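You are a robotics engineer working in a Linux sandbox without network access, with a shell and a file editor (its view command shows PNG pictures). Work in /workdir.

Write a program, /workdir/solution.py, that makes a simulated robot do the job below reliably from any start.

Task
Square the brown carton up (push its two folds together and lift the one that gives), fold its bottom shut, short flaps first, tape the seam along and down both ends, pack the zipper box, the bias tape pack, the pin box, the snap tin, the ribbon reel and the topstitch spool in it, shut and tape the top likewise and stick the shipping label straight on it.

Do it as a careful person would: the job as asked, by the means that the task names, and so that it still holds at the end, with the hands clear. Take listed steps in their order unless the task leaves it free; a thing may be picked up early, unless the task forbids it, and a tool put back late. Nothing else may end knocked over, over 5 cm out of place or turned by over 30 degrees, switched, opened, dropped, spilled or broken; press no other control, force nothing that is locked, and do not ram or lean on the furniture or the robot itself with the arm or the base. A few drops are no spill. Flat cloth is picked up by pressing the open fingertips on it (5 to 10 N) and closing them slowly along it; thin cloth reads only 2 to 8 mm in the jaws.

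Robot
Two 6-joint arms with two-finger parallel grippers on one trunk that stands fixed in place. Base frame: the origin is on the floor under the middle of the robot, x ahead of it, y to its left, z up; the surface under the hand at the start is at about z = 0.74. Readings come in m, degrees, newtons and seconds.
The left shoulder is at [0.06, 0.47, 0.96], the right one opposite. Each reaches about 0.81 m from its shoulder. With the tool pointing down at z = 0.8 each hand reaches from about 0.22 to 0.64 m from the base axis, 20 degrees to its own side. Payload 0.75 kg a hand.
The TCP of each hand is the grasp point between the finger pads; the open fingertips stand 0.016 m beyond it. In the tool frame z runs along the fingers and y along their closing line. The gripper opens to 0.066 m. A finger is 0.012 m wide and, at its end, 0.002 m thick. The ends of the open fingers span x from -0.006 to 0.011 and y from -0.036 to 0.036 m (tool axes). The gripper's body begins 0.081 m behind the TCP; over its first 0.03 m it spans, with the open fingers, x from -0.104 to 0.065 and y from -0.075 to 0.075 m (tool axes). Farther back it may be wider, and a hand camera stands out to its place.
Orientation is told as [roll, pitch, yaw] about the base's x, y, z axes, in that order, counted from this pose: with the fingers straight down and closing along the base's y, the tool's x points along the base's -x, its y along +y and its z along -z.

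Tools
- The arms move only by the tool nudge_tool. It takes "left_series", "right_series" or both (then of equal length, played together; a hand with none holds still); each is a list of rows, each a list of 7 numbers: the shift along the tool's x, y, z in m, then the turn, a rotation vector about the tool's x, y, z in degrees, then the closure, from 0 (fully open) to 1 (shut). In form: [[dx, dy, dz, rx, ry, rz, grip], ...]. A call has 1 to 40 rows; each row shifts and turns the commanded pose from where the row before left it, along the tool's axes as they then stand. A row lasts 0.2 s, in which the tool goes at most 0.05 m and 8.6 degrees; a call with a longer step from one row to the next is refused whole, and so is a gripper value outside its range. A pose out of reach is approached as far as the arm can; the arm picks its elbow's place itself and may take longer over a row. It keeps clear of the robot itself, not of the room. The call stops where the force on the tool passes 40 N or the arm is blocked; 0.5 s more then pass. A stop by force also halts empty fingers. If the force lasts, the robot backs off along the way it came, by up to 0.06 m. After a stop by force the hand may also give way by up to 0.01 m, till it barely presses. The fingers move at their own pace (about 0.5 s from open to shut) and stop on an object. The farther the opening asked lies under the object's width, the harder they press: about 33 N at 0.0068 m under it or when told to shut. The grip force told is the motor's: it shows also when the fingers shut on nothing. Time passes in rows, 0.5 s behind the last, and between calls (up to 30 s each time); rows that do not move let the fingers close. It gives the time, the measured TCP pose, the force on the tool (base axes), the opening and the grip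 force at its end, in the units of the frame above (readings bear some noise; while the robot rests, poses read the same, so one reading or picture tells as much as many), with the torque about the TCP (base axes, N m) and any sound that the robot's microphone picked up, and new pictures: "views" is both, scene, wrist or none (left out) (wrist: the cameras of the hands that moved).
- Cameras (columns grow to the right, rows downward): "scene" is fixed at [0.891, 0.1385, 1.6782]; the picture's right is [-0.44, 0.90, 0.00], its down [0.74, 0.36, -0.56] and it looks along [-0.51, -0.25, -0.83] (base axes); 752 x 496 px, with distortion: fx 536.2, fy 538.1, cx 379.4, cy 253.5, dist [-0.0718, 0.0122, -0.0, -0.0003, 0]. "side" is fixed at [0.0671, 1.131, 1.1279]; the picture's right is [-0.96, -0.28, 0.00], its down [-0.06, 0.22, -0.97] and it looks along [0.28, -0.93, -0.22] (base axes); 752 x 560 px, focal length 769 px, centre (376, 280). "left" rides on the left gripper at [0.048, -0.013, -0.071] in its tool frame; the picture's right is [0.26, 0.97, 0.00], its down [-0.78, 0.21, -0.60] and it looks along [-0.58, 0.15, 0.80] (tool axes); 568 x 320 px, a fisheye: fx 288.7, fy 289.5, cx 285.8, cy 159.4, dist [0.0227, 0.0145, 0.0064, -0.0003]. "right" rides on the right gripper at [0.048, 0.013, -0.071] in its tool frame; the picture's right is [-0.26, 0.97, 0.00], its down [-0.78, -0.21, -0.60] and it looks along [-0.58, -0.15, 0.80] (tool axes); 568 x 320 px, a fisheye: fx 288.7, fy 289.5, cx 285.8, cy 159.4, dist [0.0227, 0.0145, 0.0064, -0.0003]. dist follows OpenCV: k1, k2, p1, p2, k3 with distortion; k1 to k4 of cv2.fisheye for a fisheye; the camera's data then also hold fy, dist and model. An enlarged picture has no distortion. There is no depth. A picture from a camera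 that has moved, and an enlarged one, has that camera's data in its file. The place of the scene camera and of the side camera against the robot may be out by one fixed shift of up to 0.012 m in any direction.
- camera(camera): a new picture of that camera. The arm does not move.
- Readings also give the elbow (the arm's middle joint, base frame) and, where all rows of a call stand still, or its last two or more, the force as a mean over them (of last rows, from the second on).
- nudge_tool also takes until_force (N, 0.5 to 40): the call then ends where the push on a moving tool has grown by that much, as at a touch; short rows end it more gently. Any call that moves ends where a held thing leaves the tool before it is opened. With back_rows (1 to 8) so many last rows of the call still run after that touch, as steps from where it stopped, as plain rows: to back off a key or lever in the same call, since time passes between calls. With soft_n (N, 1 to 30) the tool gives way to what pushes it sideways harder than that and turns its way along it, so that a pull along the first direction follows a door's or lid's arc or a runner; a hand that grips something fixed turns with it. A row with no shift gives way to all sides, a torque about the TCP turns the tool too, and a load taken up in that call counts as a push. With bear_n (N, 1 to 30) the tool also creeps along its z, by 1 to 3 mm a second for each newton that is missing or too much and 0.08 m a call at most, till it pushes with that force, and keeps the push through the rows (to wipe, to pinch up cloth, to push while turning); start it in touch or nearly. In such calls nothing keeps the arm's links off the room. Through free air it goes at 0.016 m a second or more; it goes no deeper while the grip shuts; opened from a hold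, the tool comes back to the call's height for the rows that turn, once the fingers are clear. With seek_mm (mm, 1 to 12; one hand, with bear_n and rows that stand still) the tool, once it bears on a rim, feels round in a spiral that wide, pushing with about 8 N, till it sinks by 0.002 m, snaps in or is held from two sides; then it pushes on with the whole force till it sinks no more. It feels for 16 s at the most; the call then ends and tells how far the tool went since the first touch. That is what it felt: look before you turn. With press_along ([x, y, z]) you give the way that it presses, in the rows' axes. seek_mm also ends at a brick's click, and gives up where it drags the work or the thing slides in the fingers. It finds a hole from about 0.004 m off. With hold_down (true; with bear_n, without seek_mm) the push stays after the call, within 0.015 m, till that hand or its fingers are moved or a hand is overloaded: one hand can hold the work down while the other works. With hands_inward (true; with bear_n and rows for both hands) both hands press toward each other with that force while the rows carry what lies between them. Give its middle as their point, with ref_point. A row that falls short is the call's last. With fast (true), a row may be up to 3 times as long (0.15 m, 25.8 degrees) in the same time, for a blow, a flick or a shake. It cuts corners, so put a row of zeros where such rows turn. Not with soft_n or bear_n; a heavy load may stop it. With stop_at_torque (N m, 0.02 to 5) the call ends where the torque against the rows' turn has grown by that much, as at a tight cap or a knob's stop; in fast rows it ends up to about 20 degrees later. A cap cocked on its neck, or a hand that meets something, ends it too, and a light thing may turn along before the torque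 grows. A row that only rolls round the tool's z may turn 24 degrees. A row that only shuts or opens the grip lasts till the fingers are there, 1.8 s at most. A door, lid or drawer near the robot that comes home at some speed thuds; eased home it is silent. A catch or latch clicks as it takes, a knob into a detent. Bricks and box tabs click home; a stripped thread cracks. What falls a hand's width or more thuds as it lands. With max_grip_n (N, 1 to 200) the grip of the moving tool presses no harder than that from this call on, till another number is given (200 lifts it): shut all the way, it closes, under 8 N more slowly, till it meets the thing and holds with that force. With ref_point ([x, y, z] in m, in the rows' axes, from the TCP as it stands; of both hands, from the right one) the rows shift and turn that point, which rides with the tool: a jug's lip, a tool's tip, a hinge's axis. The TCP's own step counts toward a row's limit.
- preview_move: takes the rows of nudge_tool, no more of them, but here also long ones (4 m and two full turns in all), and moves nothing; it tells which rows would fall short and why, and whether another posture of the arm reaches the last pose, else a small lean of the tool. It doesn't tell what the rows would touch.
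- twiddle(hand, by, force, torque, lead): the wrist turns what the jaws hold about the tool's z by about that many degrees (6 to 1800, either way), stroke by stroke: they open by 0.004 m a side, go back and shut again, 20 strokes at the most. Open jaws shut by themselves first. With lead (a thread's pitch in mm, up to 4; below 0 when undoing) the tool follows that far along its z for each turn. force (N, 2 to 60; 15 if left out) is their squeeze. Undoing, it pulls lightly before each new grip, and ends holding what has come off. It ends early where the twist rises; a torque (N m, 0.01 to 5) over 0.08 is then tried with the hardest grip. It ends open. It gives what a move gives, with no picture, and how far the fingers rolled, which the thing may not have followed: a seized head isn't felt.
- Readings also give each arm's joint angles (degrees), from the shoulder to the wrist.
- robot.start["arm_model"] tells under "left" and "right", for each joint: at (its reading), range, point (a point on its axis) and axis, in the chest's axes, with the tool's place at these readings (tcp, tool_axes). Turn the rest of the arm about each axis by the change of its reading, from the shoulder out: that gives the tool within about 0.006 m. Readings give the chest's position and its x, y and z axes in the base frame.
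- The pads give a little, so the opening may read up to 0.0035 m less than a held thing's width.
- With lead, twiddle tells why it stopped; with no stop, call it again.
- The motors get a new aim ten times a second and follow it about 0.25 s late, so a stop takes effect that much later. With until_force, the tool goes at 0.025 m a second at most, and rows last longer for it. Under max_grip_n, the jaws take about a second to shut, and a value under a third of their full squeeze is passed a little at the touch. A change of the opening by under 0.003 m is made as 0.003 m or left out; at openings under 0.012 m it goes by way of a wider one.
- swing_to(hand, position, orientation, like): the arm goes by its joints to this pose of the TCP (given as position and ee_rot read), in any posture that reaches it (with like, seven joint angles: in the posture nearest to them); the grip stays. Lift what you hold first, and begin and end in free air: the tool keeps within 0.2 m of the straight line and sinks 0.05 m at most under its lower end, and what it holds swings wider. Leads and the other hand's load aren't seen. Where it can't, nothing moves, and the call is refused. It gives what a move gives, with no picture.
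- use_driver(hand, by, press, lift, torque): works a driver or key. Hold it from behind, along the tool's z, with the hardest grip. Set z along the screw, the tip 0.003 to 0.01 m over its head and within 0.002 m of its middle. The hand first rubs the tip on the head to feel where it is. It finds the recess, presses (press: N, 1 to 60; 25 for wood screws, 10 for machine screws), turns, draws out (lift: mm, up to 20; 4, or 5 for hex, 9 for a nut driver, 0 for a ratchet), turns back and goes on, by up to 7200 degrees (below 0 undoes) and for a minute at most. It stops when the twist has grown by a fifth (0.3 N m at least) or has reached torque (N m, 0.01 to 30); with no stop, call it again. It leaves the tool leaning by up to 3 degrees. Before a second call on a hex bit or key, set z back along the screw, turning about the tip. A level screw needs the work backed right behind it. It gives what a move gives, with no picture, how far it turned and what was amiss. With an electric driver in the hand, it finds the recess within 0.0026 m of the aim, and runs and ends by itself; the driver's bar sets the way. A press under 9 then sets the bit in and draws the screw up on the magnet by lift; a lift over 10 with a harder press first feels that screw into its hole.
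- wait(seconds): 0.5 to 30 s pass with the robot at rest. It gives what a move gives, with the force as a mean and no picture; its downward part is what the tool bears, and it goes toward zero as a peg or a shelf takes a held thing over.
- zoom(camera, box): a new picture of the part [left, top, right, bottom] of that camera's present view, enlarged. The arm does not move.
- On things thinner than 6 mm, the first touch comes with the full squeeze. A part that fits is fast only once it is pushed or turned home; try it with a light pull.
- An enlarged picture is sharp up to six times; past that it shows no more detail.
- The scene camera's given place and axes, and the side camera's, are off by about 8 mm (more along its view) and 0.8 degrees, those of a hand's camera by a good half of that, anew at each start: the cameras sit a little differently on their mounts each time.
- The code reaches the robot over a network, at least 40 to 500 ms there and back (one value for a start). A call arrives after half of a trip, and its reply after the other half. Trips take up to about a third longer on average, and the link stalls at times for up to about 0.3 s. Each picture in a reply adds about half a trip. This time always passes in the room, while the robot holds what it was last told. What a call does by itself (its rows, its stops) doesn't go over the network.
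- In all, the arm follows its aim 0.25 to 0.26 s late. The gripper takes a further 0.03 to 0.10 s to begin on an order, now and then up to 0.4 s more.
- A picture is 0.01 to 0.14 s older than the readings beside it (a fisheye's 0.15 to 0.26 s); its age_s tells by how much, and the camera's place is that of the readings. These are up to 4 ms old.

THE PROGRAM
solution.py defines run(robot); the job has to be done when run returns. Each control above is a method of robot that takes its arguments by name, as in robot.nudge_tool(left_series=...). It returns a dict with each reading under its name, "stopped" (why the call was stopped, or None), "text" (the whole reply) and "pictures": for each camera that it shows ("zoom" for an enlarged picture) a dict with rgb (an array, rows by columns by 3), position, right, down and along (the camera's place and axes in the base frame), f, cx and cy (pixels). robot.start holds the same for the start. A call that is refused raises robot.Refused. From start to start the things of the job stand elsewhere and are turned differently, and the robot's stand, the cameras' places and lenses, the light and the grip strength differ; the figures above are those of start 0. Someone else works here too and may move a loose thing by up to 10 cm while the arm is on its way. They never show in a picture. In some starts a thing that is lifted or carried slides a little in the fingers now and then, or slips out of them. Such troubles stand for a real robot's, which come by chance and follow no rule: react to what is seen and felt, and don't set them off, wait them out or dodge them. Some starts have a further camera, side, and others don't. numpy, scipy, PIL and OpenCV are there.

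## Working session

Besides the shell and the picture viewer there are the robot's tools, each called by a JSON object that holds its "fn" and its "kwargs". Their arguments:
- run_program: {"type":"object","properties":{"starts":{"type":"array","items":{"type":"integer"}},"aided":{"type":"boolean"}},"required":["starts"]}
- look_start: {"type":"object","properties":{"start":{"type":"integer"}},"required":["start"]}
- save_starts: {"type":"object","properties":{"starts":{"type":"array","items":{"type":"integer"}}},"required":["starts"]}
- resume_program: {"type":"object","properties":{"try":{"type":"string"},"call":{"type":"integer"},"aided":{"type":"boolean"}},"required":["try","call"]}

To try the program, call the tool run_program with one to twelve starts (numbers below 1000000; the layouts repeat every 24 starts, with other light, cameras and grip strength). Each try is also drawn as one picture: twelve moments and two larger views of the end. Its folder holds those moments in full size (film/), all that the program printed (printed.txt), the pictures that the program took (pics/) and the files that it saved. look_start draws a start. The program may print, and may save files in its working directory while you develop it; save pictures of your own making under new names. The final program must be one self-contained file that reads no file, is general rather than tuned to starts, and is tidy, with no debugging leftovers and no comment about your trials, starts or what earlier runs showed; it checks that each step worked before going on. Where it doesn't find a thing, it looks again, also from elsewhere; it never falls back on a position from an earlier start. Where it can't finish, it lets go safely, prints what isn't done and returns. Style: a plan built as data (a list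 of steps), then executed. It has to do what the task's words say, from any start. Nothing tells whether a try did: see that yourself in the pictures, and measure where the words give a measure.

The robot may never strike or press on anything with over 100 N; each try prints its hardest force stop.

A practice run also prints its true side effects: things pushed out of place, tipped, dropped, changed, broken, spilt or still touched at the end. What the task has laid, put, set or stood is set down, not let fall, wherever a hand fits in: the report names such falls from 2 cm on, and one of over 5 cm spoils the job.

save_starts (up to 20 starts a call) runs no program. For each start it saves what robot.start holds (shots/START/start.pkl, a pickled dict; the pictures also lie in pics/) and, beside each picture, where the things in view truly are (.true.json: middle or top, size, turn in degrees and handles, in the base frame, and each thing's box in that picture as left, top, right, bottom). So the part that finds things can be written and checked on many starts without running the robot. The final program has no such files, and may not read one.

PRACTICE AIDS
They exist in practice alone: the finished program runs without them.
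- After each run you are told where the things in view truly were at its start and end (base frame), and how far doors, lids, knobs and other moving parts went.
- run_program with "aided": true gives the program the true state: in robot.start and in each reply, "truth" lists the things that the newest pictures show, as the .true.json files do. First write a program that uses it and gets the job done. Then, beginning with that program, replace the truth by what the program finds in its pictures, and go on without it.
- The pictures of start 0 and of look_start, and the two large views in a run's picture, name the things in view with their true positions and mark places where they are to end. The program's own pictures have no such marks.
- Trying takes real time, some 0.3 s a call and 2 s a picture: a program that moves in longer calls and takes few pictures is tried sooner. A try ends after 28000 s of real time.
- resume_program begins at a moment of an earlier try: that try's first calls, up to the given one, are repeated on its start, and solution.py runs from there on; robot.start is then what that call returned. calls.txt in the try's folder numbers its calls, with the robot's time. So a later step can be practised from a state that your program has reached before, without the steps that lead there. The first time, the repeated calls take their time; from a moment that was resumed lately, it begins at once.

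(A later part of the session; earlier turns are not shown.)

```bash
cd /workdir; sed -n 1,420p dev/job.py
```

```text
from eyes import *

# ---------------------------------------------------------------- the things of the job

TIP = vec(0, 0, 0.016)
HALF_LENGTH, HALF_WIDTH, FLAP = 0.122, 0.087, 0.083
FLAT_EDGE, LEFT_FOLD, RIGHT_FOLD = 0.1355, -0.12, 0.29
BOTTOM_UP, UPRIGHT = 0.185, 0.101

SIZES = {'zipper box': (0.095, 0.044, 0.028), 'bias tape pack': (0.08, 0.05, 0.022),
         'pin box': (0.072, 0.046, 0.024), 'snap tin': (0.054, 0.054, 0.03),
         'ribbon reel': (0.052, 0.052, 0.028), 'topstitch spool': (0.039, 0.039, 0.056)}
ITEM_GRIP, FULL_GRIP = 12, 200

# Where each item stands in the carton, the hand's lean there and how far off its middle it is held.
SLOTS = {'ribbon reel': (vec(0, 0.049, 0.004), 22, 0), 'bias tape pack': (vec(-0.03, -0.026, 0.008), 5, 0.02),
         'pin box': (vec(0.03, -0.026, 0.008), 5, 0.02), 'zipper box': (vec(0, -0.031, 0.031), 6, 0.018),
         'topstitch spool': (vec(0, 0.052, 0.032), 18, 0), 'snap tin': (vec(0, -0.022, 0.059), 6, 0)}

GUN_GRIP, GUN_ROLLER, GUN_NOSE = vec(-0.05, -0.017, -0.005), vec(0.141, -0.05, 0), vec(0.153, -0.05, -0.029)
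GUN_PARTS = [((0.0365, 0.0095, -0.029), (0.106, 0.106, 0.058)), ((-0.085, -0.017, -0.029), (0.14, 0.024, 0.047))]
GUN_TO_TOOL = np.diag([1.0, -1.0, -1.0])
GUN_UPRIGHT = rot(Z * -90) @ rot(Y * 90)
GUN_BEARING, GUN_REACH = -8.0, 0.47

FEEDER_MIDDLE, FEEDER_SIZE = vec(0.014, 0, -0.075), (0.144, 0.12, 0.076)


def at(place, R, point, grip=None):
    """The waypoint that brings a point of the tool to a place."""
    return place - R @ point, R, grip


def closure(width):
    return float(np.clip(1 - width / OPENING, 0, 1))


def together(poses):
    return {side: [pose[side] for pose in poses] for side in poses[0]}


def hand_points(opening):
    """Points of the fingers and the gripper's body that come nearest to things beside the work."""
    fingers = [(x, side * (opening / 2 + 0.003 + min(0.035, 0.47 * back)), 0.016 - back)
               for back in (0, 0.015, 0.03, 0.05, 0.075) for side in (1, -1)
               for x in (max(-0.03, -0.006 - 0.4 * back), min(0.03, 0.011 + 0.4 * back))]
    cube = [(0.066, y, z) for y in (-0.026, 0, 0.026) for z in (-0.062, -0.09)]
    rail = [(x, y, -0.081) for x in (-0.03, 0.03) for y in (-0.075, -0.04, 0, 0.04, 0.075)]
    return np.array(fingers + cube + rail + [(-0.11, y, -0.098) for y in (-0.024, 0.024)])


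BENCH = Frame((0.435, -0.15, TABLE), -47.0)
HAND_OVER = Frame((0.335, 0.069, TABLE), 43.0)
LEFT_ASIDE, RIGHT_ASIDE = (vec(0.34, 0.28, 0.98), attitude(-30, 0)), (vec(0.33, -0.33, 1.02), attitude(25, 10))
OVERLOOKS = (((0.4, 0.15), (0.42, -0.2), 10), ((0.57, 0.17), (0.57, -0.15), 10), ((0.42, 0.5), (0.47, -0.55), 10),
             ((0.52, 0.33), (0.5, -0.42), -15), ((0.36, 0.02), (0.36, -0.35), 40), ((0.6, 0.0), (0.36, -0.62), 20))
SPARE_SPOTS = [vec(x, y, TABLE) for x in (0.36, 0.39, 0.42, 0.45) for y in np.arange(0.24, 0.73, 0.02)]
NEAR, FAR, LONG, SHORT = 0, 2, (0, 2), (1, 3)


class Job:
    def __init__(self, rig, eyes):
        self.rig, self.eyes = rig, eyes
        self.left, self.right = rig.left, rig.right
        self.items, self.spare_spots = {}, []
        self.flat, self.shear = None, 2.0
        self.label = self.gun = None
        self.carton, self.rim, self.flaps = BENCH, None, np.zeros(4)
        self.roller = None

    def flap_point(self, across, side, angle, radius, along=0.0, off=0.0):
        """A point on a flap that is folded inward by an angle, `off` beyond its middle plane."""
        half, rim = (HALF_WIDTH, self.rim) if across else (HALF_LENGTH, self.rim - 0.004)
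        out = side * (half - radius * sind(angle) - off * cosd(angle))
        height = rim + 0.002 + radius * cosd(angle) - off * sind(angle)
        return self.carton(along, out, height) if across else self.carton(out, along, height)

    def feeder_clearance(self, points):
        return Frame(self.label(*FEEDER_MIDDLE), self.label.yaw).clearance(FEEDER_SIZE, points)

    # ------------------------------------------------------------ looking

    def view(self, **views):
        """Points the hands' cameras, each given as (target, heading, elevation, distance), past the open fingers."""
        poses = {}
        for side, (target, heading, elevation, distance) in views.items():
            for step in range(8):
                down = elevation - 3 * step
                ray = rot(Z * heading) @ vec(cosd(down), 0, -sind(down))
                poses[side] = at(target - ray * (distance + 0.015 * step), attitude(heading, 68 - down),
                                 vec(0.048, 0, -0.071), 0)
                if self.rig.arms[side].reaches(*poses[side][:2]):
                    break
        self.rig.swing(**poses)

    def overlooks(self):
        """Looks over both tables, from one place after another."""
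        self.rise()
        for left, right, heading in OVERLOOKS:
            self.view(left=(vec(*left, TABLE), -heading, 66, 0.42), right=(vec(*right, TABLE), heading, 66, 0.42))
            yield self.eyes.take(*SIDES)

    def survey(self):
        pictures, places = [], {}
        for count, pair in enumerate(self.overlooks(), 1):
            pictures += pair
            if count == 3:
                self.flat, self.shear = self.eyes.flat(pictures, None, (2,))
            if count >= 3 and len(places := self.eyes.layout(pictures)) == len(SHAPES):
                break
        else:
            raise Setback('not found: ' + ', '.join(name for name in SHAPES if name not in places))
        self.gun, self.label, self.items = places.pop('tape gun'), places.pop('label'), places
        self.spare_spots = [spot for spot in SPARE_SPOTS if self.eyes.is_bare(pictures, spot, 0.05)]
        self.look_at_flat()

    def find(self, name):
        """Looks for an item that is not where it was."""
        for pictures in self.overlooks():
            if place := self.eyes.thing(pictures, name):
                self.items[name] = place
                return
        raise Setback(f'the {name} is nowhere to be seen')

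    def rise(self):
        """Lifts hands that are low straight up, as far as they reach."""
        for side, arm in self.rig.arms.items():
            heights = [z for z in np.arange(1.0, arm.p[2], -0.02) if arm.reaches(vec(*arm.p[:2], z), arm.R)]
            if heights:
                self.rig.move(**{side: (vec(*arm.p[:2], heights[0]),)}, speed=0.15)

    def look_at_flat(self):
        middle = self.flat(0.085, 0, 0.02)
        self.view(left=(self.flat(0, 0, 0.02), -50, 48, 0.4), right=(middle, 25, 62, 0.4))
        self.flat, self.shear = self.eyes.flat(self.eyes.take(*SIDES), self.flat, (2, 18, 35, 55, 77))

    def see_carton(self, sides=SIDES, loose=range(4)):
        """Updates the standing carton from where the hands are; `loose` names the flaps that may have moved."""
        pictures = self.eyes.take(*sides)
        self.carton, self.shear, self.flaps = self.eyes.carton(pictures, self.carton, Z * (self.rim - 0.0495), 0, self.flaps,
                                                               90 * (self.rim == UPRIGHT), loose)
        return pictures

    def look_at_carton(self, loose=range(4)):
        middle = self.carton(0, 0, self.rim / 2 + 0.03)
        self.view(left=(middle, -78, 44, 0.41), right=(middle, 45, 58, 0.39))
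        return self.see_carton(SIDES, loose)

    def look_at_tool(self, side, name, place, *view):
        """The gun's or the label's place, from close by."""
        self.view(**{side: (place.origin, *view)})
        if found := self.eyes.thing(self.eyes.take(side), name, place):
            return found
        raise Setback(f'the {name} is not in its place')

    # ------------------------------------------------------------ items

    @staticmethod
    def grasp_height(name):
        height = SIZES[name][2]
        return min(height, 0.85 * height + 0.003)

    def best_grasp(self, side, name):
        """The heading, lean, sideways lean and opening that reach an item with the most room; None if none does."""
        arm, item, (length, width, _) = self.rig.arms[side], self.items[name], SIZES[name]
        place = item(0, 0, self.grasp_height(name))
        bearing = np.degrees(np.arctan2(*(place - arm.shoulder)[1::-1]))
        turns = range(-80, 81, 10) if length == width else [wrap(item.yaw - bearing, 180)]
        options = sorted((0.15 * lean + 0.4 * abs(roll) + 0.02 * abs(turn) + 300 * (0.022 - spare), turn, lean, roll, spare)
                         for turn in turns for lean in range(0, 46, 5) for roll in (0, 5, -5, 10, -10)
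                         for spare in (0.022, 0.013))
        best, best_score = None, -np.inf
        for cost, turn, lean, roll, spare in options:
            if 12 - cost < best_score:
                break
            R = attitude(bearing + turn, lean) @ rot(X * roll)
            if arm.slack(place, R) < 0.004 or arm.slack(place + Z * 0.12 - R[:, 2] * 0.02, R) < 0:
                continue
            hand = place + hand_points(min(OPENING, width + spare)) @ R.T
            points = np.vstack([hand, hand + Z * 0.035 - R[:, 2] * 0.01])
            room = min([0.012, self.feeder_clearance(points)] +
                       [other.clearance(SIZES[key], points) for key, other in self.items.items() if key != name])
            score = 1000 * (room + 2 * min(room, 0)) - cost
            if score > best_score:
                best, best_score = (bearing + turn, lean, roll, width + spare), score
        return best

    def holds(self, side, width):
        return -0.008 < self.rig.arms[side].width - width < 0.006

    def grasp_for(self, side, name, lean):
        """How to take an item: with a lean given, as it lies on the hand-over spot."""
        item, (length, width, _) = self.items[name], SIZES[name]
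        turn = (length != width) * wrap(item.yaw - HAND_OVER.yaw, 180)
        if lean is None and (grasp := self.best_grasp(side, name)):
            return grasp
        if lean is not None and item.gap(HAND_OVER) < 0.025 and abs(turn) < 20:
            return HAND_OVER.yaw + turn, lean, 0, OPENING
        raise Setback(f'the {name} is out of reach')

    def still_there(self, side, name, within):
        """Looks at an item from where the hand is; tells whether it lies where it was seen before."""
        before, seen = self.items[name], self.eyes.thing(self.eyes.take(side), name, self.items[name])
        self.items[name] = seen or before
        return seen and seen.gap(before) < within

    def try_pick(self, side, name, lean, offset):
        """Looks at an item from close by and grips it. Returns the tool's axes against the item's, or None."""
        def gripping(lift=0.0):
            item = self.items[name]
            frame = Frame(item.origin, heading + (length != width) * wrap(item.yaw - heading, 180))
            R = frame.R @ held
            return frame(offset, 0, self.grasp_height(name) + lift) - R[:, 2] * 0.25 * min(lift, 0.08), R

        arm, (length, width, _) = self.rig.arms[side], SIZES[name]
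        heading, tilt, _, _ = self.grasp_for(side, name, lean)
        self.view(**{side: (self.items[name](0, 0, SIZES[name][2]), heading, 64 - tilt / 2, 0.21)})
        if (seen := self.still_there(side, name, 0.025)) is None:
            self.find(name)
        if not seen:
            return None
        heading, tilt, roll, opening = self.grasp_for(side, name, lean)
        held = attitude(0, tilt) @ rot(X * roll)
        self.rig.move(**{side: [gripping(0.07), gripping(0.032)]}, speed=0.15, rest=1)
        if self.still_there(side, name, 0.012):
            self.rig.move(**{side: [(*gripping(0.028), closure(opening)), gripping()]}, speed=0.08)
            self.rig.move(**{side: (None, None, 1)}, rest=4, free=(), max_grip_n=ITEM_GRIP)
            self.eyes.note(f'shut {arm.width:.4f}')
            for lift, speed in ((0.02, 0.06), (0.1, 0.15)):
                if self.holds(side, width):
                    self.rig.move(**{side: gripping(lift)}, speed=speed, free=())
            if self.holds(side, width):
                return held
            self.eyes.note(f'missed {arm.width:.4f}')
            self.rig.move(**{side: (None, None, closure(opening))}, rest=2, free=())
        self.rig.move(**{side: (vec(*arm.goal[0][:2], TABLE + 0.13),)})
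        return None

    def pick(self, side, name, lean=None, offset=0.0):
        """Takes an item from the table; with a lean given, from the hand-over spot."""
        for _ in range(6):
            held = self.try_pick(side, name, lean, offset)
            if held is not None:
                return held
        raise Setback(f'the {name} could not be picked up')

    def put(self, side, name, way_in, R):
        """Sets a held item down at the end of a way, and leaves by it. Tells whether it was still held."""
        arm, way = self.rig.arms[side], [(place, R) for place in way_in]
        self.rig.move(**{side: way[:-1]}, speed=0.15)
        held = arm.width > 0.012
        self.eyes.note(f'put {arm.width:.4f}')
        if held:
            self.rig.move(**{side: (way_in[-1] - Z * 0.002, R)}, speed=0.06, free=())
            self.rig.move(**{side: (None, None, closure(arm.width + 0.012))}, rest=2, free=())
        self.rig.move(**{side: way[-2::-1]}, speed=0.15)
        return held

    def shift(self, side, name, spot):
        """Moves an item to another spot of the table."""
        held, arm = self.pick(side, name), self.rig.arms[side]
        length, width, _ = SIZES[name]
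        place = spot(0, 0, self.grasp_height(name))
        bearing = np.degrees(np.arctan2(*(place - arm.shoulder)[1::-1]))
        heading = bearing if length == width and held[0, 2] > sind(18) else spot.yaw
        R = rot(Z * heading) @ held
        self.rig.swing(**{side: (place + Z * 0.11, R)})
        if not self.put(side, name, [place + Z * 0.11, place + Z * 0.02, place], R):
            self.find(name)
            raise Setback(f'the {name} slipped from the fingers')
        self.items[name] = Frame(spot.origin, heading)

    def in_the_way(self, name):
        item, (length, width, _) = self.items[name], SIZES[name]
        extent = (length * abs(sind(item.yaw)) + width * abs(cosd(item.yaw)) if length != width else width) / 2
        return item.origin[1] - extent < (0.18 if item.origin[0] < 0.4 else 0.14)

    def bring(self, name, spot):
        """The left hand takes an item to a spot; the right one passes on what the left cannot reach."""
        if self.best_grasp('left', name) is None:
            self.rig.move(left=LEFT_ASIDE)
            self.shift('right', name, HAND_OVER)
        self.rig.move(right=RIGHT_ASIDE)
        self.shift('left', name, spot)

    def spare_spot(self):
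        """The bare spot that has most room around it, up to a hand's width; of those, the nearest."""
        def merit(spot):
            room = min(np.linalg.norm(item.origin - spot) for item in self.items.values())
            return min(room, self.feeder_clearance(spot[None] + Z * 0.03), 0.13) - 0.1 * spot[1] - 0.05 * spot[0]

        if not self.spare_spots:
            raise Setback('there is no room to set things aside')
        return Frame(max(self.spare_spots, key=merit), 0)

    def clear_table(self):
        """Sets aside the items that lie where the carton is worked on."""
        while names := list(filter(self.in_the_way, self.items)):
            name = min(names, key=lambda key: (self.best_grasp('left', key) is None, HAND_OVER.gap(self.items[key])))
            self.bring(name, self.spare_spot())

    def pack(self, name):
        slot, lean, offset = SLOTS[name]
        self.bring(name, HAND_OVER)
        self.rig.move(left=LEFT_ASIDE)
        height = self.grasp_height(name)
        over = (HAND_OVER.origin + vec(-0.015, -0.03, 0.225 + height), attitude(HAND_OVER.yaw, max(lean, 20)))
        self.rig.move(right=over)
        self.pick('right', name, max(lean, 13), offset)
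        self.rig.move(right=over, free=())
        place = slot + vec(0, offset, height)
        way_in = [self.carton(0, place[1], 0.225 + height), self.carton(*place[:2], place[2] + 0.07),
                  self.carton(*place) + Z * 0.02, self.carton(*place)]
        self.put('right', name, way_in, attitude(self.carton.yaw + 90, lean))
        self.view(right=(self.carton(0, 0, 0.04), HAND_OVER.yaw, 68, 0.3))
        pictures = self.see_carton(['right'], ())
        inside = self.eyes.thing(pictures, name, Frame(self.carton(*slot), self.carton.yaw + 90 * (name != 'zipper box')))
        self.eyes.note(f'inside {inside and self.carton.local(inside.origin) - slot}')
        del self.items[name]

    # ------------------------------------------------------------ the flat carton

    @staticmethod
    def on_ledge(flat, y, z):
        return at(flat(-0.01, y - FLAT_EDGE, z), flat.R @ attitude(np.interp(flat.origin[1], (-0.19, -0.11), (68, 80)), 45, 90), vec(0, -0.002, 0.016), 1)

    @staticmethod
    def scooping(flat, angle, radius, z):
        place = flat(0.12 + radius * cosd(angle), -0.03, z + radius * sind(angle))
        return at(place, flat.R @ attitude(180, 45, 90), vec(0, -0.0355, 0.016), 0)

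    def room_at(self, flat):
        """The least room that the hands and the opening carton have with the carton lying there."""
        reach = min(self.left.slack(*self.on_ledge(flat, 0.019, -0.006)[:2]),
                    self.right.slack(*self.scooping(flat, 145, 0.157, 0)[:2]))
        outline = flat.local(np.array([self.label(x, y, 0) for x in np.linspace(-0.058, 0.086, 13) for y in (-0.06, 0.06)]))
        wall = (LEFT_FOLD - outline[:, 0]) * sind(42) - outline[:, 2] * cosd(42)
        feeder = np.maximum(wall, outline[:, 1] - FLAT_EDGE).min()
        place, R, _ = self.scooping(flat, 0, 0.185, 0)
        hand = place + hand_points(OPENING) @ R.T
        gun = min(Frame(self.gun(*middle), self.gun.yaw).clearance(size, hand) for middle, size in GUN_PARTS)
        far = max(flat(x, FLAT_EDGE, 0)[0] for x in (LEFT_FOLD, RIGHT_FOLD))
        return min(reach + 0.004, feeder, gun, flat(0, -FLAT_EDGE, 0)[0] - 0.33, 0.67 - far,
                   -0.04 - flat.origin[1], (flat.yaw + 118) / 400, (-80 - flat.yaw) / 400)

    def drag(self, x, end, grip):
        """Carries a point of the flat carton's middle line, under the right fingertips, to where it is on `end`."""
        def pressing(share, lift=0.0):
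            place = self.flat.toward(end, share)(x, 0, 0.011 if grip == 0 else 0.008)
            out = (place - self.right.shoulder)[:2]
            reach = np.linalg.norm(out)
            R = attitude(np.degrees(np.arctan2(out[1], out[0])), np.interp(reach, (0.45, 0.72), (10, 35)))
            return at(place + Z * (lift or -np.interp(reach, (0.35, 0.6), (0.004, 0.012))), R, TIP, grip)

        self.rig.move(right=[pressing(0, 0.08), pressing(0, 0.02)])
        self.rig.move(right=[pressing(share) for share in np.linspace(0, 1, 5)], speed=0.05, rest=1, free=())
        self.rig.move(right=pressing(1, 0.06), speed=0.08)
        self.flat = end

    def line_up(self):
        """Slides the flat carton to where both hands can work on it: turned by an end, shifted by its middle."""
        places = [Frame((x, y, TABLE), yaw) for x in (0.46, 0.475, 0.49, 0.505) for y in np.arange(-0.23, -0.04, 0.01)
                  for yaw in (-90, -97, -104, -111)]
        goal = max(places, key=lambda place: min(self.room_at(place), 0.025) - 0.02 * place.gap(self.flat)
                   - 0.00003 * abs(place.yaw - self.flat.yaw))
        for _ in range(9):
            self.look_at_flat()
            flat = self.flat
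            if self.room_at(flat) > min(self.room_at(goal) - 0.008, 0.012) or self.shear > 8:
                return
            yaw = flat.yaw + np.clip(goal.yaw - flat.yaw, -20, 20)
            if abs(yaw - flat.yaw) < 3:
                self.drag(0.085, Frame(goal.origin, flat.yaw), 0)
            else:
                ends = {x: Frame(flat(pivot, 0, 0) - rot(Z * yaw) @ X * pivot, yaw) for x, pivot in ((-0.095, 0.2), (0.22, 0))}
                x = min(ends, key=lambda key: goal.gap(ends[key]))
                self.drag(x, ends[x], 1)

    def touch_table(self, side, pose, point, firmness):
        """Lowers a fingertip step by step until the table holds it back. Returns the height at which it reads there."""
        arm = self.rig.arms[side]
        self.rig.move(**{side: pose(0.025)})
        for z in np.arange(0.005, -0.02, -0.003):
            self.rig.move(**{side: pose(z)}, speed=0.03, free=())
            height = (arm.p + arm.R @ point)[2] - TABLE
            if height - z > firmness:
                break
        return height

    def push_folds(self):
        def pushing(gap, z):
            return {'left': at(self.flat(LEFT_FOLD - gap, -0.035, z), attitude(-75, 38), TIP, 1),
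                    'right': at(self.flat(RIGHT_FOLD + gap, -0.035, z + 0.005), self.flat.R @ attitude(180, 5, 90), TIP, 1)}

        self.rig.swing(**pushing(0.02, 0.12))
        self.rig.move(**pushing(0.02, 0.02))
        self.rig.move(**together([pushing(0.02, 0), pushing(-0.008, 0), pushing(0.02, 0.003), pushing(0.02, 0.1)]),
                      speed=0.05)

    def lift_fold(self, height):
        """Lifts the right fold and swings it far over, so that the tube springs back to nearly square.

        The left fingertips keep the lower side down by the ledge of its long flap, which they meet at this height."""
        rig, flat, tip = self.rig, self.flat, vec(0, -0.002, 0.016)
        under = max(0, self.shear - 10)
        pushed = flat if under else Frame(flat(0.007, 0.014, 0), flat.yaw - 3)
        rig.swing(left=self.on_ledge(flat, -0.017, 0.1), right=self.scooping(pushed, under, 0.192, 0.12))
        floor = self.touch_table('left', lambda z: self.on_ledge(flat, -0.017, z), tip, 0.007)
        before = self.on_ledge(flat, -0.017, floor + height)
        rig.move(left=before, speed=0.04)
        rig.settle(left=before[:2], within=0.0012)
        rig.move(left=[self.on_ledge(flat, y, floor + z) for y, z in ((0.005, height), (0.012, 0.002), (0.015, -0.008),
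                                                                     (0.015, -0.018))], speed=0.03, free=())
        landed = self.left.p[2]
        self.eyes.peek(f'floor {floor:.4f} height {height} landed {(self.left.p + self.left.R @ tip)[2] - TABLE - floor:.4f}')
        if not 0.0008 < (self.left.p + self.left.R @ tip)[2] - TABLE - floor < 0.0065:
            rig.move(left=[self.on_ledge(flat, 0.012, floor + 0.02), self.on_ledge(flat, -0.04, 0.16)], speed=0.1)
            return
        level = 0 if under else self.touch_table('right', lambda z: self.scooping(pushed, 0, 0.192, z),
                                                 vec(0, -0.0355, 0.016), 0.003)
```

```bash
cd /workdir; sed -n 420,808p dev/job.py
```

```text
                                                 vec(0, -0.0355, 0.016), 0.003)

        def arc(*angles):
            return [self.scooping(pushed, angle, np.interp(angle, (0, 40), (0.156, 0.15)), level) for angle in angles]

        rig.move(right=[self.scooping(pushed, under, 0.192, level)] + arc(under, under + 7, under + 14), speed=0.05, free=())
        self.eyes.peek('lifted')
        if self.left.p[2] - landed < 0.006:
            rig.move(right=arc(*np.linspace(under + 24, 142, 12)), speed=0.12, free=())
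            self.eyes.peek('far', 'left')
            rig.move(right=arc(*range(135, 30, -13)), speed=0.15)
            under, height = 35, 0.016
        else:
            rig.move(right=arc(under + 2), speed=0.06, free=())
        rig.move(right=[self.scooping(pushed, under + 2, 0.2, 0.005), self.scooping(pushed, 35, 0.21, 0.14)], speed=0.15)
        rig.move(left=[self.on_ledge(flat, 0.012, floor + height), self.on_ledge(flat, -0.02, floor + 0.02)], speed=0.05)
        rig.move(left=self.on_ledge(flat, -0.04, 0.16))

    def square_up(self):
        self.push_folds()
        self.line_up()
        for height in (0.007, 0.005, 0.009, 0.007, 0.004, 0.01):
            self.lift_fold(height)
            self.line_up()
            if self.shear > 66:
                return
        raise Setback('the carton is not squared up')

    def stand_up(self):
        """Pinches both short bottom flaps of the lying tube and stands it on the bench, bottom up.

        One flap is bent in between the long ones before letting go, to keep the tube square."""
        def holding(place, tilt, grip, radius=0.055, lift=0.0, steeper=0, fold=5):
            middle = place(0, 0, lift + FLAT_EDGE * sind(tilt) + 0.089 * cosd(tilt))
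            B, share, poses = place.R @ rot(X * -tilt), tilt / 90, {}
            for side, end, bend, spin in (('left', -1, 20 * share, 0), ('right', 1, -fold * share, min(0, 24 * share - 8))):
                F = rot(Z * end * bend)
                poses[side] = (middle + B @ (vec(end * HALF_LENGTH, -0.05, 0.01) - F @ Y * radius),
                               B @ F @ attitude(90, 77 + 6 * share - steeper, spin), grip)
            return poses

        rig = self.rig
        start = Frame(self.flat(0.099 * cosd(self.shear) / sind(self.shear), 0, 0), self.flat.yaw)
        rig.swing(**holding(start, 25, 0, 0.14, 0.03))
        rig.move(**holding(start, 0, 0, 0.112, 0.01, steeper=7))
        self.eyes.peek('flaps', *SIDES)
        rig.move(**holding(start, 0, 0), speed=0.08)
        rig.move(**holding(start, 0, 1), rest=4, free=(), max_grip_n=FULL_GRIP)
        self.eyes.peek('pinched')
        path = [holding(Frame(start.toward(BENCH, share).origin, start.toward(BENCH, share ** 2).yaw), 90 * share, 1,
                        lift=0.015) for share in np.linspace(0, 1, 12)]
        rig.move(**together(path), speed=0.1, spin=25, free=())
        rig.move(**holding(BENCH, 90, 1, lift=-0.003), speed=0.04, rest=2, free=())
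        rig.move(right=[holding(BENCH, 90, 1, fold=fold)['right'] for fold in (15, 30, 45, 45, 30, 20)], speed=0.1, spin=25,
                 free=())
        rig.move(**holding(BENCH, 90, 0.4, fold=20), rest=3)
        rig.move(**holding(BENCH, 90, 0.4, 0.115, steeper=-8, fold=20), speed=0.1)
        self.carton, self.rim, self.flaps = BENCH, BOTTOM_UP, vec(0, 18, 0, -5)

    # ------------------------------------------------------------ flaps

    def fold_short_flaps(self):
        def poses(angle, lift=0.0):
            lean = np.interp(angle, (0, 90, 120), (38, 28, 18))
            aside = np.interp(angle, (0, 70), (20, 3))
            R = {'left': self.carton.R @ attitude(0, lean, -90),
                 'right': self.carton.R @ rot(Y * (lean - 12)) @ attitude(90, aside)}
            return {side: at(self.flap_point(False, end, angle, 0.055) + Z * lift, R[side], TIP, 1)
                    for side, end in (('left', -1), ('right', 1))}

        self.look_at_carton()
        self.rig.swing(**poses(-40, 0.08))
        self.rig.move(**poses(-40))
        self.rig.move(**together([poses(angle) for angle in (-10, 20)]), speed=0.1, free=())
        self.eyes.peek('short 20')
        self.rig.move(**together([poses(angle) for angle in (45,)]), speed=0.1, free=())
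        self.eyes.peek('short 45')
        self.rig.move(**together([poses(angle) for angle in (70, 90, 115)]), speed=0.1, free=())
        self.rig.move(**together([poses(angle) for angle in (90, 65, 40)] + [poses(20, 0.06)]), speed=0.12)
        self.flaps[list(SHORT)] = 57
        self.look_at_carton()
        if self.flaps[list(SHORT)].min() < 40:
            raise Setback('a short flap did not fold')

    def crease(self, end, narrowest):
        """Squeezes a short flap toward the inside of its wall."""
        def jaws(inside, height, width):
            place = self.carton(end * (0.12 - inside + width / 2), 0.012, self.rim + height)
            return at(place, self.carton.R @ attitude(90, 12), TIP, closure(width))

        self.rig.move(right=[jaws(0.045, 0.11, OPENING), jaws(0.045, 0.06, OPENING)])
        self.rig.move(right=jaws(0.045, -0.035, OPENING), speed=0.08, free=())
        closing = [jaws(width / 2 + 0.001, -0.035, width) for width in np.linspace(0.05, narrowest, 4)]
        for first in range(4):
            if not self.rig.move(right=closing[first:], speed=0.02, rest=3, free=(), max_grip_n=FULL_GRIP):
                break
        self.eyes.peek('shut')
        self.rig.move(right=jaws(0.04, -0.035, OPENING), rest=2, free=())
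        self.rig.move(right=jaws(0.04, 0.11, OPENING), speed=0.12)

    def crease_short_flaps(self):
        """Creases the short flaps until they stay down by themselves."""
        for narrowest in (0.018, 0.012, 0.008, 0.008):
            self.rig.move(left=(vec(0.3, 0.24, 1.05), attitude(-50, 25)))
            for flap, end in zip(SHORT, (1, -1)):
                if self.flaps[flap] < 85:
                    self.crease(end, narrowest)
                    self.flaps[flap] = 90
            self.look_at_carton()
            if self.flaps[list(SHORT)].min() >= 85:
                return
        raise Setback('the short flaps do not stay down')

    def fold_long_flaps(self):
        """The right hand holds the near flap while the left folds the far one; the left then holds both down."""
        def far(angle, lead=0.004, lift=0.0):
            R = self.carton.R @ rot(X * np.interp(angle, (-40, 20), (-25, 0))) @ attitude(-13, 40)
            return at(self.flap_point(True, 1, angle, 0.065, -0.03, lead) + Z * lift, R, TIP, 1)

        def near(angle, lead=0.004, lift=0.0):
            R = self.carton.R @ attitude(105, np.interp(angle, (-30, 90), (32, 45)), 90)
            return at(self.flap_point(True, -1, angle, 0.062, 0.035, lead) + Z * lift, R, TIP, 1)

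        def hold(y, height, grip):
            return self.astride(self.carton, y, height, grip)

        def outside(angle, gap, lift=0.0):
            edge = self.flap_point(True, 1, angle, FLAP, -0.03)
            return at(edge + self.carton.R @ vec(0, gap - 0.002, lift - 0.022), far(angle)[1], TIP, 1)

        rig = self.rig
        spread = max(0, -self.flaps[list(LONG)].mean()) * (self.flaps[list(LONG)].mean() < -6)
        reach = HALF_WIDTH + FLAP * sind(spread)
        depth = FLAP * cosd(spread) - 0.008
        rig.swing(left=outside(-spread, 0.025, 0.07), right=hold(0.012 - reach, 0.125, 0))
        rig.move(left=outside(-spread, 0.025), right=hold(0.012 - reach, depth, 0), speed=0.1)
        if spread:
            rig.move(left=[outside(-spread * share, -0.008 * (share < 1)) for share in (1, 0.6, 0.3, 0)],
                     right=[hold(0.033 - HALF_WIDTH - FLAP * sind(spread * share) + 0.008 * (share < 1),
                                 depth + (0.062 - depth) * (1 - share), 0) for share in (1, 0.6, 0.3, 0)],
                     speed=0.06, free=())
        rig.move(right=[hold(0.02 * bool(spread) - HALF_WIDTH, 0.06, 0.5), hold(-HALF_WIDTH, 0.058, 1)],
                 speed=0.04, rest=3, free=())
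        start, path = self.carton, []
        for share in (0.25, 0.5, 0.75, 1):
            self.carton = start.toward(BENCH, share)
            path.append({'left': outside(0, 0.012), 'right': hold(-HALF_WIDTH, 0.058, 1)})
        rig.move(**together(path), speed=0.06, spin=20, free=())
        self.eyes.peek('pinched', 'left')
        rig.move(left=[far(angle) for angle in (0, 20, 40, 60, 75, 90)] + [far(90, 0.024)], speed=0.1, free=())
        rig.move(right=hold(-HALF_WIDTH, 0.058, 0.3), rest=2, free=())
        rig.move(right=hold(-HALF_WIDTH - 0.01, 0.125, 0.3))
        rig.swing(right=near(-50, -0.03, 0.085))
        rig.move(right=near(-50, -0.03, 0.02))
        rig.move(right=[near(angle) for angle in (-30, 0, 20, 40, 60, 75, 90)] + [near(90, 0.016)], speed=0.1, free=())
        self.flaps[:] = 90
        self.eyes.peek('both held', *SIDES)
        self.see_carton(SIDES, LONG)
        R = far(90)[1]
        rig.move(left=[far(90, -0.004), at(self.carton(-0.04, 0, self.rim + 0.009), R, TIP, 0)],
                 speed=0.05, rest=2, free=())
        rig.move(left=at(self.carton(-0.04, 0, self.rim - 0.02), R, TIP, 0), speed=0.05, free=())
        rig.move(right=[near(angle, -0.004) for angle in (70, 40, 0)])
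        self.view(right=(self.carton(0, 0, self.rim / 2 + 0.03), 55, 45, 0.36))
        self.see_carton(SIDES, LONG)
        if self.flaps.min() < 78:
            raise Setback('the long flaps are not down')

    def turn_over(self):
        """The left hand rolls the carton by a long top flap: on its side, then with a new grip on its bottom."""
        def holding(place, roll, point, R, grip, lift=0.0):
            B = place.R @ rot(X * roll)
            middle = place(0, 0, lift + 0.0945 * abs(cosd(roll)) + 0.089 * abs(sind(roll)))
            return middle + B @ point, B @ R, grip

        def by_side(place, roll, x, grip, lift=0.0):
            return holding(place, roll, vec(x, 0.09, -0.0495), attitude(0, 60), grip, lift)

        def by_edge(place, roll, back, grip, lift=0.0):
            return holding(place, roll, vec(-0.07 - back, HALF_WIDTH, -0.075 - back), rot(X * 180) @ attitude(0, 45),
                           grip, lift)

        def backing(gap, lift=0.0):
            return at(self.carton(HALF_LENGTH + 0.004 + gap, 0.06, 0.088 + lift), self.carton.R @ attitude(152, 45, 90), TIP, 1)

        rig = self.rig
        self.look_at_carton(())
        start = self.carton
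        rig.swing(['left'], left=by_side(start, 0, -0.2, 0.25, 0.15), right=backing(0.04, 0.15))
        rig.move(left=by_side(start, 0, -0.17, 0.25, 0.02), right=backing(0.03))
        rig.move(left=by_side(start, 0, -0.15, 0.25), right=backing(-0.004), speed=0.06, free=('left',))
        self.eyes.peek('before', 'left')
        rig.move(left=by_side(start, 0, -0.098, 0.25), right=backing(-0.012), speed=0.04, free=())
        self.eyes.peek('in', 'left')
        rig.move(left=(None, None, 1), rest=3, free=(), max_grip_n=FULL_GRIP)
        self.eyes.peek('pinch')
        rig.move(right=[backing(0.04), backing(0.06, 0.15), (vec(0.45, -0.42, 1.02), attitude(40, 30))])
        rig.move(left=[by_side(start.toward(BENCH, share), 90 * share, -0.11, 1, 0.004 * min(1, 8 * share, 8 - 8 * share))
                       for share in np.linspace(0, 1, 13)[1:]], speed=0.1, spin=25, rest=2, free=())
        rig.move(left=(None, None, 0.6), rest=2, free=())
        rig.move(left=by_side(BENCH, 90, -0.17, 0.6), speed=0.08)
        rig.move(left=(self.left.p + vec(-0.04, 0.1, 0.06),))
        self.view(left=(BENCH(0, -0.02, 0.12), -62, 42, 0.41), right=(BENCH(0, -0.02, 0.12), 45, 50, 0.39))
        start = self.eyes.carton(self.eyes.take(*SIDES), BENCH, vec(0, -0.044, 0.089), 90, self.flaps, 0, ())[0]
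        rig.swing(left=by_edge(start, 90, 0.09, 0.4, 0.04))
        rig.move(left=by_edge(start, 90, 0.04, 0.4))
        rig.move(left=by_edge(start, 90, 0, 0.4), speed=0.08)
        rig.move(left=(None, None, 1), rest=3, free=())
        self.eyes.peek('pinch')
        rig.move(left=[by_edge(start.toward(BENCH, min(1, 3 * share)), 90 + 90 * share ** 1.5, 0, 1, 0.004 * (share < 1))
                       for share in np.linspace(0, 1, 12)[1:]], speed=0.1, spin=25, rest=2, free=())
        self.eyes.peek('down')
        rig.move(left=(None, None, 0.6), rest=2, free=())
        rig.move(left=by_edge(BENCH, 180, 0.06, 0.6), speed=0.08)
        self.carton, self.rim, self.flaps = BENCH, UPRIGHT, vec(0, 0, 0, 12)

    def astride(self, place, y, height, grip):
        """The right hand from above, its jaws across the near long flap."""
        return place(0.02, y, self.rim + height), place.R @ attitude(90, 0, 90), grip

    def centre_carton(self):
        """Slides the open carton back to its place by the near long flap."""
        for _ in range(3):
            self.look_at_carton()
            start = self.carton
            if start.gap(BENCH) < 0.012 and abs(start.yaw - BENCH.yaw) < 3:
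                return
            self.rig.swing(right=self.astride(start, -HALF_WIDTH, 0.125, 0.2))
            self.rig.move(right=self.astride(start, -HALF_WIDTH, 0.058, 0.2), speed=0.1)
            self.rig.move(right=(None, None, 1), rest=3, free=(), max_grip_n=FULL_GRIP)
            self.rig.move(right=[self.astride(start.toward(BENCH, share), -HALF_WIDTH, 0.058, 1) for share in (0.5, 1)],
                          speed=0.06, spin=20, rest=1, free=())
            self.rig.move(right=(None, None, 0.4), rest=2, free=())
            self.rig.move(right=self.astride(BENCH, -HALF_WIDTH, 0.125, 0.4))
            self.carton = BENCH

    def spread_flaps(self, flaps, farthest):
        """Bends two facing flaps outward, so that the hand fits into the carton."""
        def hooks(share, off, lift=0.0):
            return {side: at(self.flap_point(flaps == LONG, wall, start + (farthest - start) * share, 0.06, along, off) + Z * lift,
                             self.carton.R @ R, TIP, 1) for side, wall, start, along, R in hands}

        near, right, far, left = self.flaps
        hands = ((('left', 1, far, -0.01, attitude(-5, 41)), ('right', -1, near, 0.01, attitude(90, 10, 90))) if flaps == LONG else
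                 (('left', -1, left, 0.01, attitude(-60, 38)), ('right', 1, right, 0, attitude(90, 15))))
        self.rig.swing(**hooks(0, 0.018, 0.06))
        self.rig.move(**hooks(0, 0.018), speed=0.08)
        self.rig.move(**together([hooks(share, -0.004) for share in np.linspace(0, 1, 6)]), speed=0.08, free=())
        self.rig.move(**together([hooks(share, 0.01) for share in (0.8, 0.55, 0.3)] + [hooks(0.2, 0.01, 0.07)]), speed=0.1)
        self.flaps[list(flaps)] = farthest / 2
        self.look_at_carton()
        self.rig.move(left=LEFT_ASIDE)

    # ------------------------------------------------------------ tape

    def gun_path(self):
        """From lying in its place to standing on its nose: turned toward the arm, then rolled up."""
        def nose_down(place, G):
            return vec(place[0], place[1], TABLE + (G @ (GUN_GRIP - GUN_NOSE))[2]), G @ GUN_TO_TOOL

        start, end = self.gun(*GUN_GRIP), self.right.shoulder + rot(Z * GUN_BEARING) @ X * GUN_REACH
        turn = 180 + GUN_BEARING - self.gun.yaw
        turning = [nose_down(start + (end - start) * share - Y * 0.05 * np.sin(np.pi * share),
                             rot(Z * (self.gun.yaw + share * turn)) @ rot(Y * min(3, 12 * share)))
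                   for share in np.linspace(0, 1, 13)]
        rolling = [nose_down(end, rot(Z * (180 + GUN_BEARING)) @ rot(Y * pitch)) for pitch in np.linspace(3, 90, 12)]
        return turning, rolling

    def take_gun(self):
        rig = self.rig
        self.gun = self.look_at_tool('right', 'tape gun', self.gun, self.gun.yaw, 68, 0.3)
        place, R = self.gun(*GUN_GRIP), self.gun.R @ GUN_TO_TOOL
        rig.swing(right=(place + Z * 0.12, R, 0))
        rig.move(right=(place + Z * 0.06, R))
        self.eyes.peek('over gun', 'right')
        rig.move(right=(place, R), speed=0.08)
        rig.settle(right=(place, R))
        rig.move(right=(None, None, 1), rest=4, free=(), max_grip_n=FULL_GRIP)
        turning, rolling = self.gun_path()
        rig.move(right=turning[1:], speed=0.15, free=())
        self.right.weight, self.right.weight_at = 0.6, vec(0.07, -0.02, 0)
        self.roller = GUN_TO_TOOL.T @ (GUN_ROLLER - GUN_GRIP)
        rig.move(right=rolling[1:], speed=0.15, spin=35, free=())
        rig.move(right=(rolling[-1][0] + Z * (self.rim - 0.08),), speed=0.15, free=())

    def return_gun(self):
        turning, rolling = self.gun_path()
        place, R = rolling[-1]
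        self.rig.move(right=[(vec(0.43, -0.25, TABLE + self.rim + 0.26),), (place + Z * (self.rim - 0.03), R),
                             (place + Z * 0.02, R)], speed=0.15, free=())
        self.rig.move(right=[(p + Z * 0.002, R) for p, R in rolling[::-1]], speed=0.15, spin=35, free=())
        self.right.weight = 0.0
        self.rig.move(right=turning[-2::-1], speed=0.15, free=())
        self.rig.move(right=(None, None, 0), rest=3, free=())
        self.rig.move(right=(self.right.goal[0] + Z * 0.12,))
        self.look_at_tool('right', 'tape gun', self.gun, self.gun.yaw, 68, 0.3)

    def roll(self, x, z, pitch, y=0.0):
        """The roller's middle at a place by the carton's top face, the gun pitched forward by an angle."""
        G = self.carton.R @ rot(Y * pitch) @ GUN_UPRIGHT
        return at(self.carton(x, y, self.rim + 0.004 + z), G @ GUN_TO_TOOL, self.roller)

    def dab_wall(self, end, x, heights, pitch, y):
        """Presses the tape on an end wall at each height; the gun twists in the jaws, so the hand rises as it pushes."""
        deeper = 0.0
        for z in heights:
            self.rig.move(right=self.roll(x + end * 0.03, z - 0.018, pitch, y), speed=0.06, free=())
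            self.rig.move(right=self.roll(x + end * 0.008, z, pitch, y), speed=0.05, free=())
            for _ in range(2):
                self.rig.move(right=self.roll(x - end * deeper, z, pitch, y), speed=0.05, rest=1, free=())
                lag = end * (self.carton.local(self.right.p + self.right.R @ self.roller)[0] - x) + deeper
                self.eyes.peek(f'dab {deeper:.3f} {z:.3f} lag {lag:.3f}')
                deeper = np.clip(deeper + 0.013 - lag, -0.008, 0.012)
                if lag > 0.011:
                    break
            self.rig.move(right=self.roll(x + end * 0.03, z - 0.01, pitch, y), speed=0.06, free=())

    def tape_seam(self):
        rig = self.rig
        rig.move(right=[self.roll(0.2, 0.03, 0, -0.08), self.roll(0.13, 0.035, 20), self.roll(0.11, 0.035, 40)],
                 speed=0.12, free=())
        self.eyes.peek('hover', 'left')
        rig.move(right=[self.roll(0.155, 0.03, 40), self.roll(0.16, -0.022, 45)], speed=0.12, free=())
        self.dab_wall(1, 0.11, (-0.022, -0.007, 0.008, 0.02), 45, -0.001)
        rig.move(right=[self.roll(0.112, 0.036, 42, -0.004), self.roll(0.111, 0, 36, -0.007),
                        self.roll(0.1, -0.006, 24, -0.007), self.roll(0.08, -0.008, 8, -0.007),
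                        self.roll(0.02, -0.01, -18, -0.007)], speed=0.04, free=())
        self.eyes.peek('half', 'left', 'right')
        R = self.carton.R @ attitude(-47, 50)
        rig.move(left=[at(self.carton(-0.05, 0, self.rim + 0.045), self.left.goal[1], TIP, 0),
                       at(self.carton(-0.04, 0.06, self.rim + 0.045), R, TIP, 1)], speed=0.08)
        rig.move(left=at(self.carton(-0.028, 0.062, self.rim - 0.036), R, TIP, 1), speed=0.05, free=())
        rig.move(right=[self.roll(-0.05, -0.016, -26, -0.008), self.roll(-0.11, -0.018, -30, -0.009),
                        self.roll(-0.135, -0.016, -34, -0.007), self.roll(-0.122, 0.004, -56, -0.003)],
                 speed=0.04, free=())
        self.eyes.peek('end')
        self.dab_wall(-1, -0.094, (0.024, 0.012, 0, -0.016, -0.032), -60, -0.001)
        rig.move(right=[self.roll(-0.155, -0.04, -35), self.roll(-0.17, 0.1, -10)], speed=0.08, free=())
        rig.move(left=[at(self.carton(-0.04, 0.08, self.rim + 0.05), R, TIP, 1), (vec(0.42, 0.25, 1.05), R)], speed=0.15)

    def check_tape(self):
        pictures = self.look_at_carton(())
        self.view(right=(self.carton(HALF_LENGTH, 0, self.rim - 0.02), self.carton.yaw + 145, 40, 0.26))
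        pictures += self.eyes.take('right')
        across = self.carton.R @ Y
        top = self.eyes.taped(pictures, np.array([self.carton(x, 0, self.rim + 0.004) for x in np.arange(-0.11, 0.12, 0.02)]), across, Z)
        legs = [self.eyes.taped(pictures, np.array([self.carton(end * 0.124, 0, self.rim - z) for z in np.arange(0.005, 0.07, 0.01)]),
                                across, self.carton.R @ X * end) for end in (1, -1)]
        self.eyes.note(f'tape {top.round(1)} legs {legs[0].round(1)} {legs[1].round(1)}')

    # ------------------------------------------------------------ label

    def stick_label(self):
        rig = self.rig
        label = self.label = self.look_at_tool('left', 'label', self.label, self.label.yaw - 10, 55, 0.24)
        R = attitude(label.yaw, 72, -90)
        rig.swing(left=(label(-0.057, 0, 0.05) - R[:, 2] * 0.06, R, 0.55))
        rig.move(left=(label(-0.085, 0, 0.008), R))
        self.eyes.peek('label', 'left')
        rig.move(left=(label(-0.055, 0, 0.003), R), speed=0.06)
        rig.move(left=(None, None, 1), rest=4, free=(), max_grip_n=FULL_GRIP)
        rig.move(left=[(label(-0.055, 0, 0.03), R), (label(-0.045, 0, 0.07), R), (label(-0.045, 0, 0.14), R)],
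                 speed=0.06, free=())
        top = Frame(self.carton(0, 0.036, self.rim + 0.004), self.carton.yaw)
        R = top.R @ attitude(0, 72, -90)
        press = top.R @ attitude(90, 35)
        rig.move(left=(top(-0.042, 0, 0.1), R), speed=0.12)
        self.eyes.peek('over', *SIDES)
        rig.swing(right=at(top(0.04, -0.05, 0.09), press, TIP, 0))
        rig.move(left=(top(-0.042, 0, 0.07), R), speed=0.06)
        rig.move(left=[(top(-0.042, 0, 0.056), R), (top(-0.05, 0, 0.035), R), (top(-0.054, 0, 0.02), R)], speed=0.03)
        rig.move(right=[at(top(0.035, 0, 0.05), press, TIP, 1), at(top(0.035, 0, -0.012), press, TIP, 1)],
                 speed=0.06, free=())
        rig.move(left=(None, None, 0.75), rest=2)
        rig.move(left=[(top(-0.09, 0, 0.025), R), (top(-0.14, 0.02, 0.08), R)], speed=0.05)
        rig.move(right=at(top(0.035, 0, 0.02), press, TIP, 1), speed=0.06)
        for x in (0.015, -0.005, -0.025, -0.045):
            rig.move(right=[at(top(x, 0, z), press, TIP, 1) for z in (0.02, -0.012, -0.012, 0.02)], speed=0.06)
        rig.move(right=at(top(0, -0.03, 0.1), press, TIP, 1))
        self.look_at_carton(())


PLAN = [('survey',), ('clear_table',), ('line_up',), ('square_up',), ('stand_up',),
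        ('fold_short_flaps',), ('crease_short_flaps',), ('fold_long_flaps',),
        ('take_gun',), ('tape_seam',), ('return_gun',), ('check_tape',), ('turn_over',), ('centre_carton',),
        ('spread_flaps', LONG, -90), ('spread_flaps', SHORT, -30),
        *[('pack', name) for name in SLOTS],
        ('fold_short_flaps',), ('crease_short_flaps',), ('fold_long_flaps',),
        ('take_gun',), ('tape_seam',), ('return_gun',), ('check_tape',), ('stick_label',)]
```

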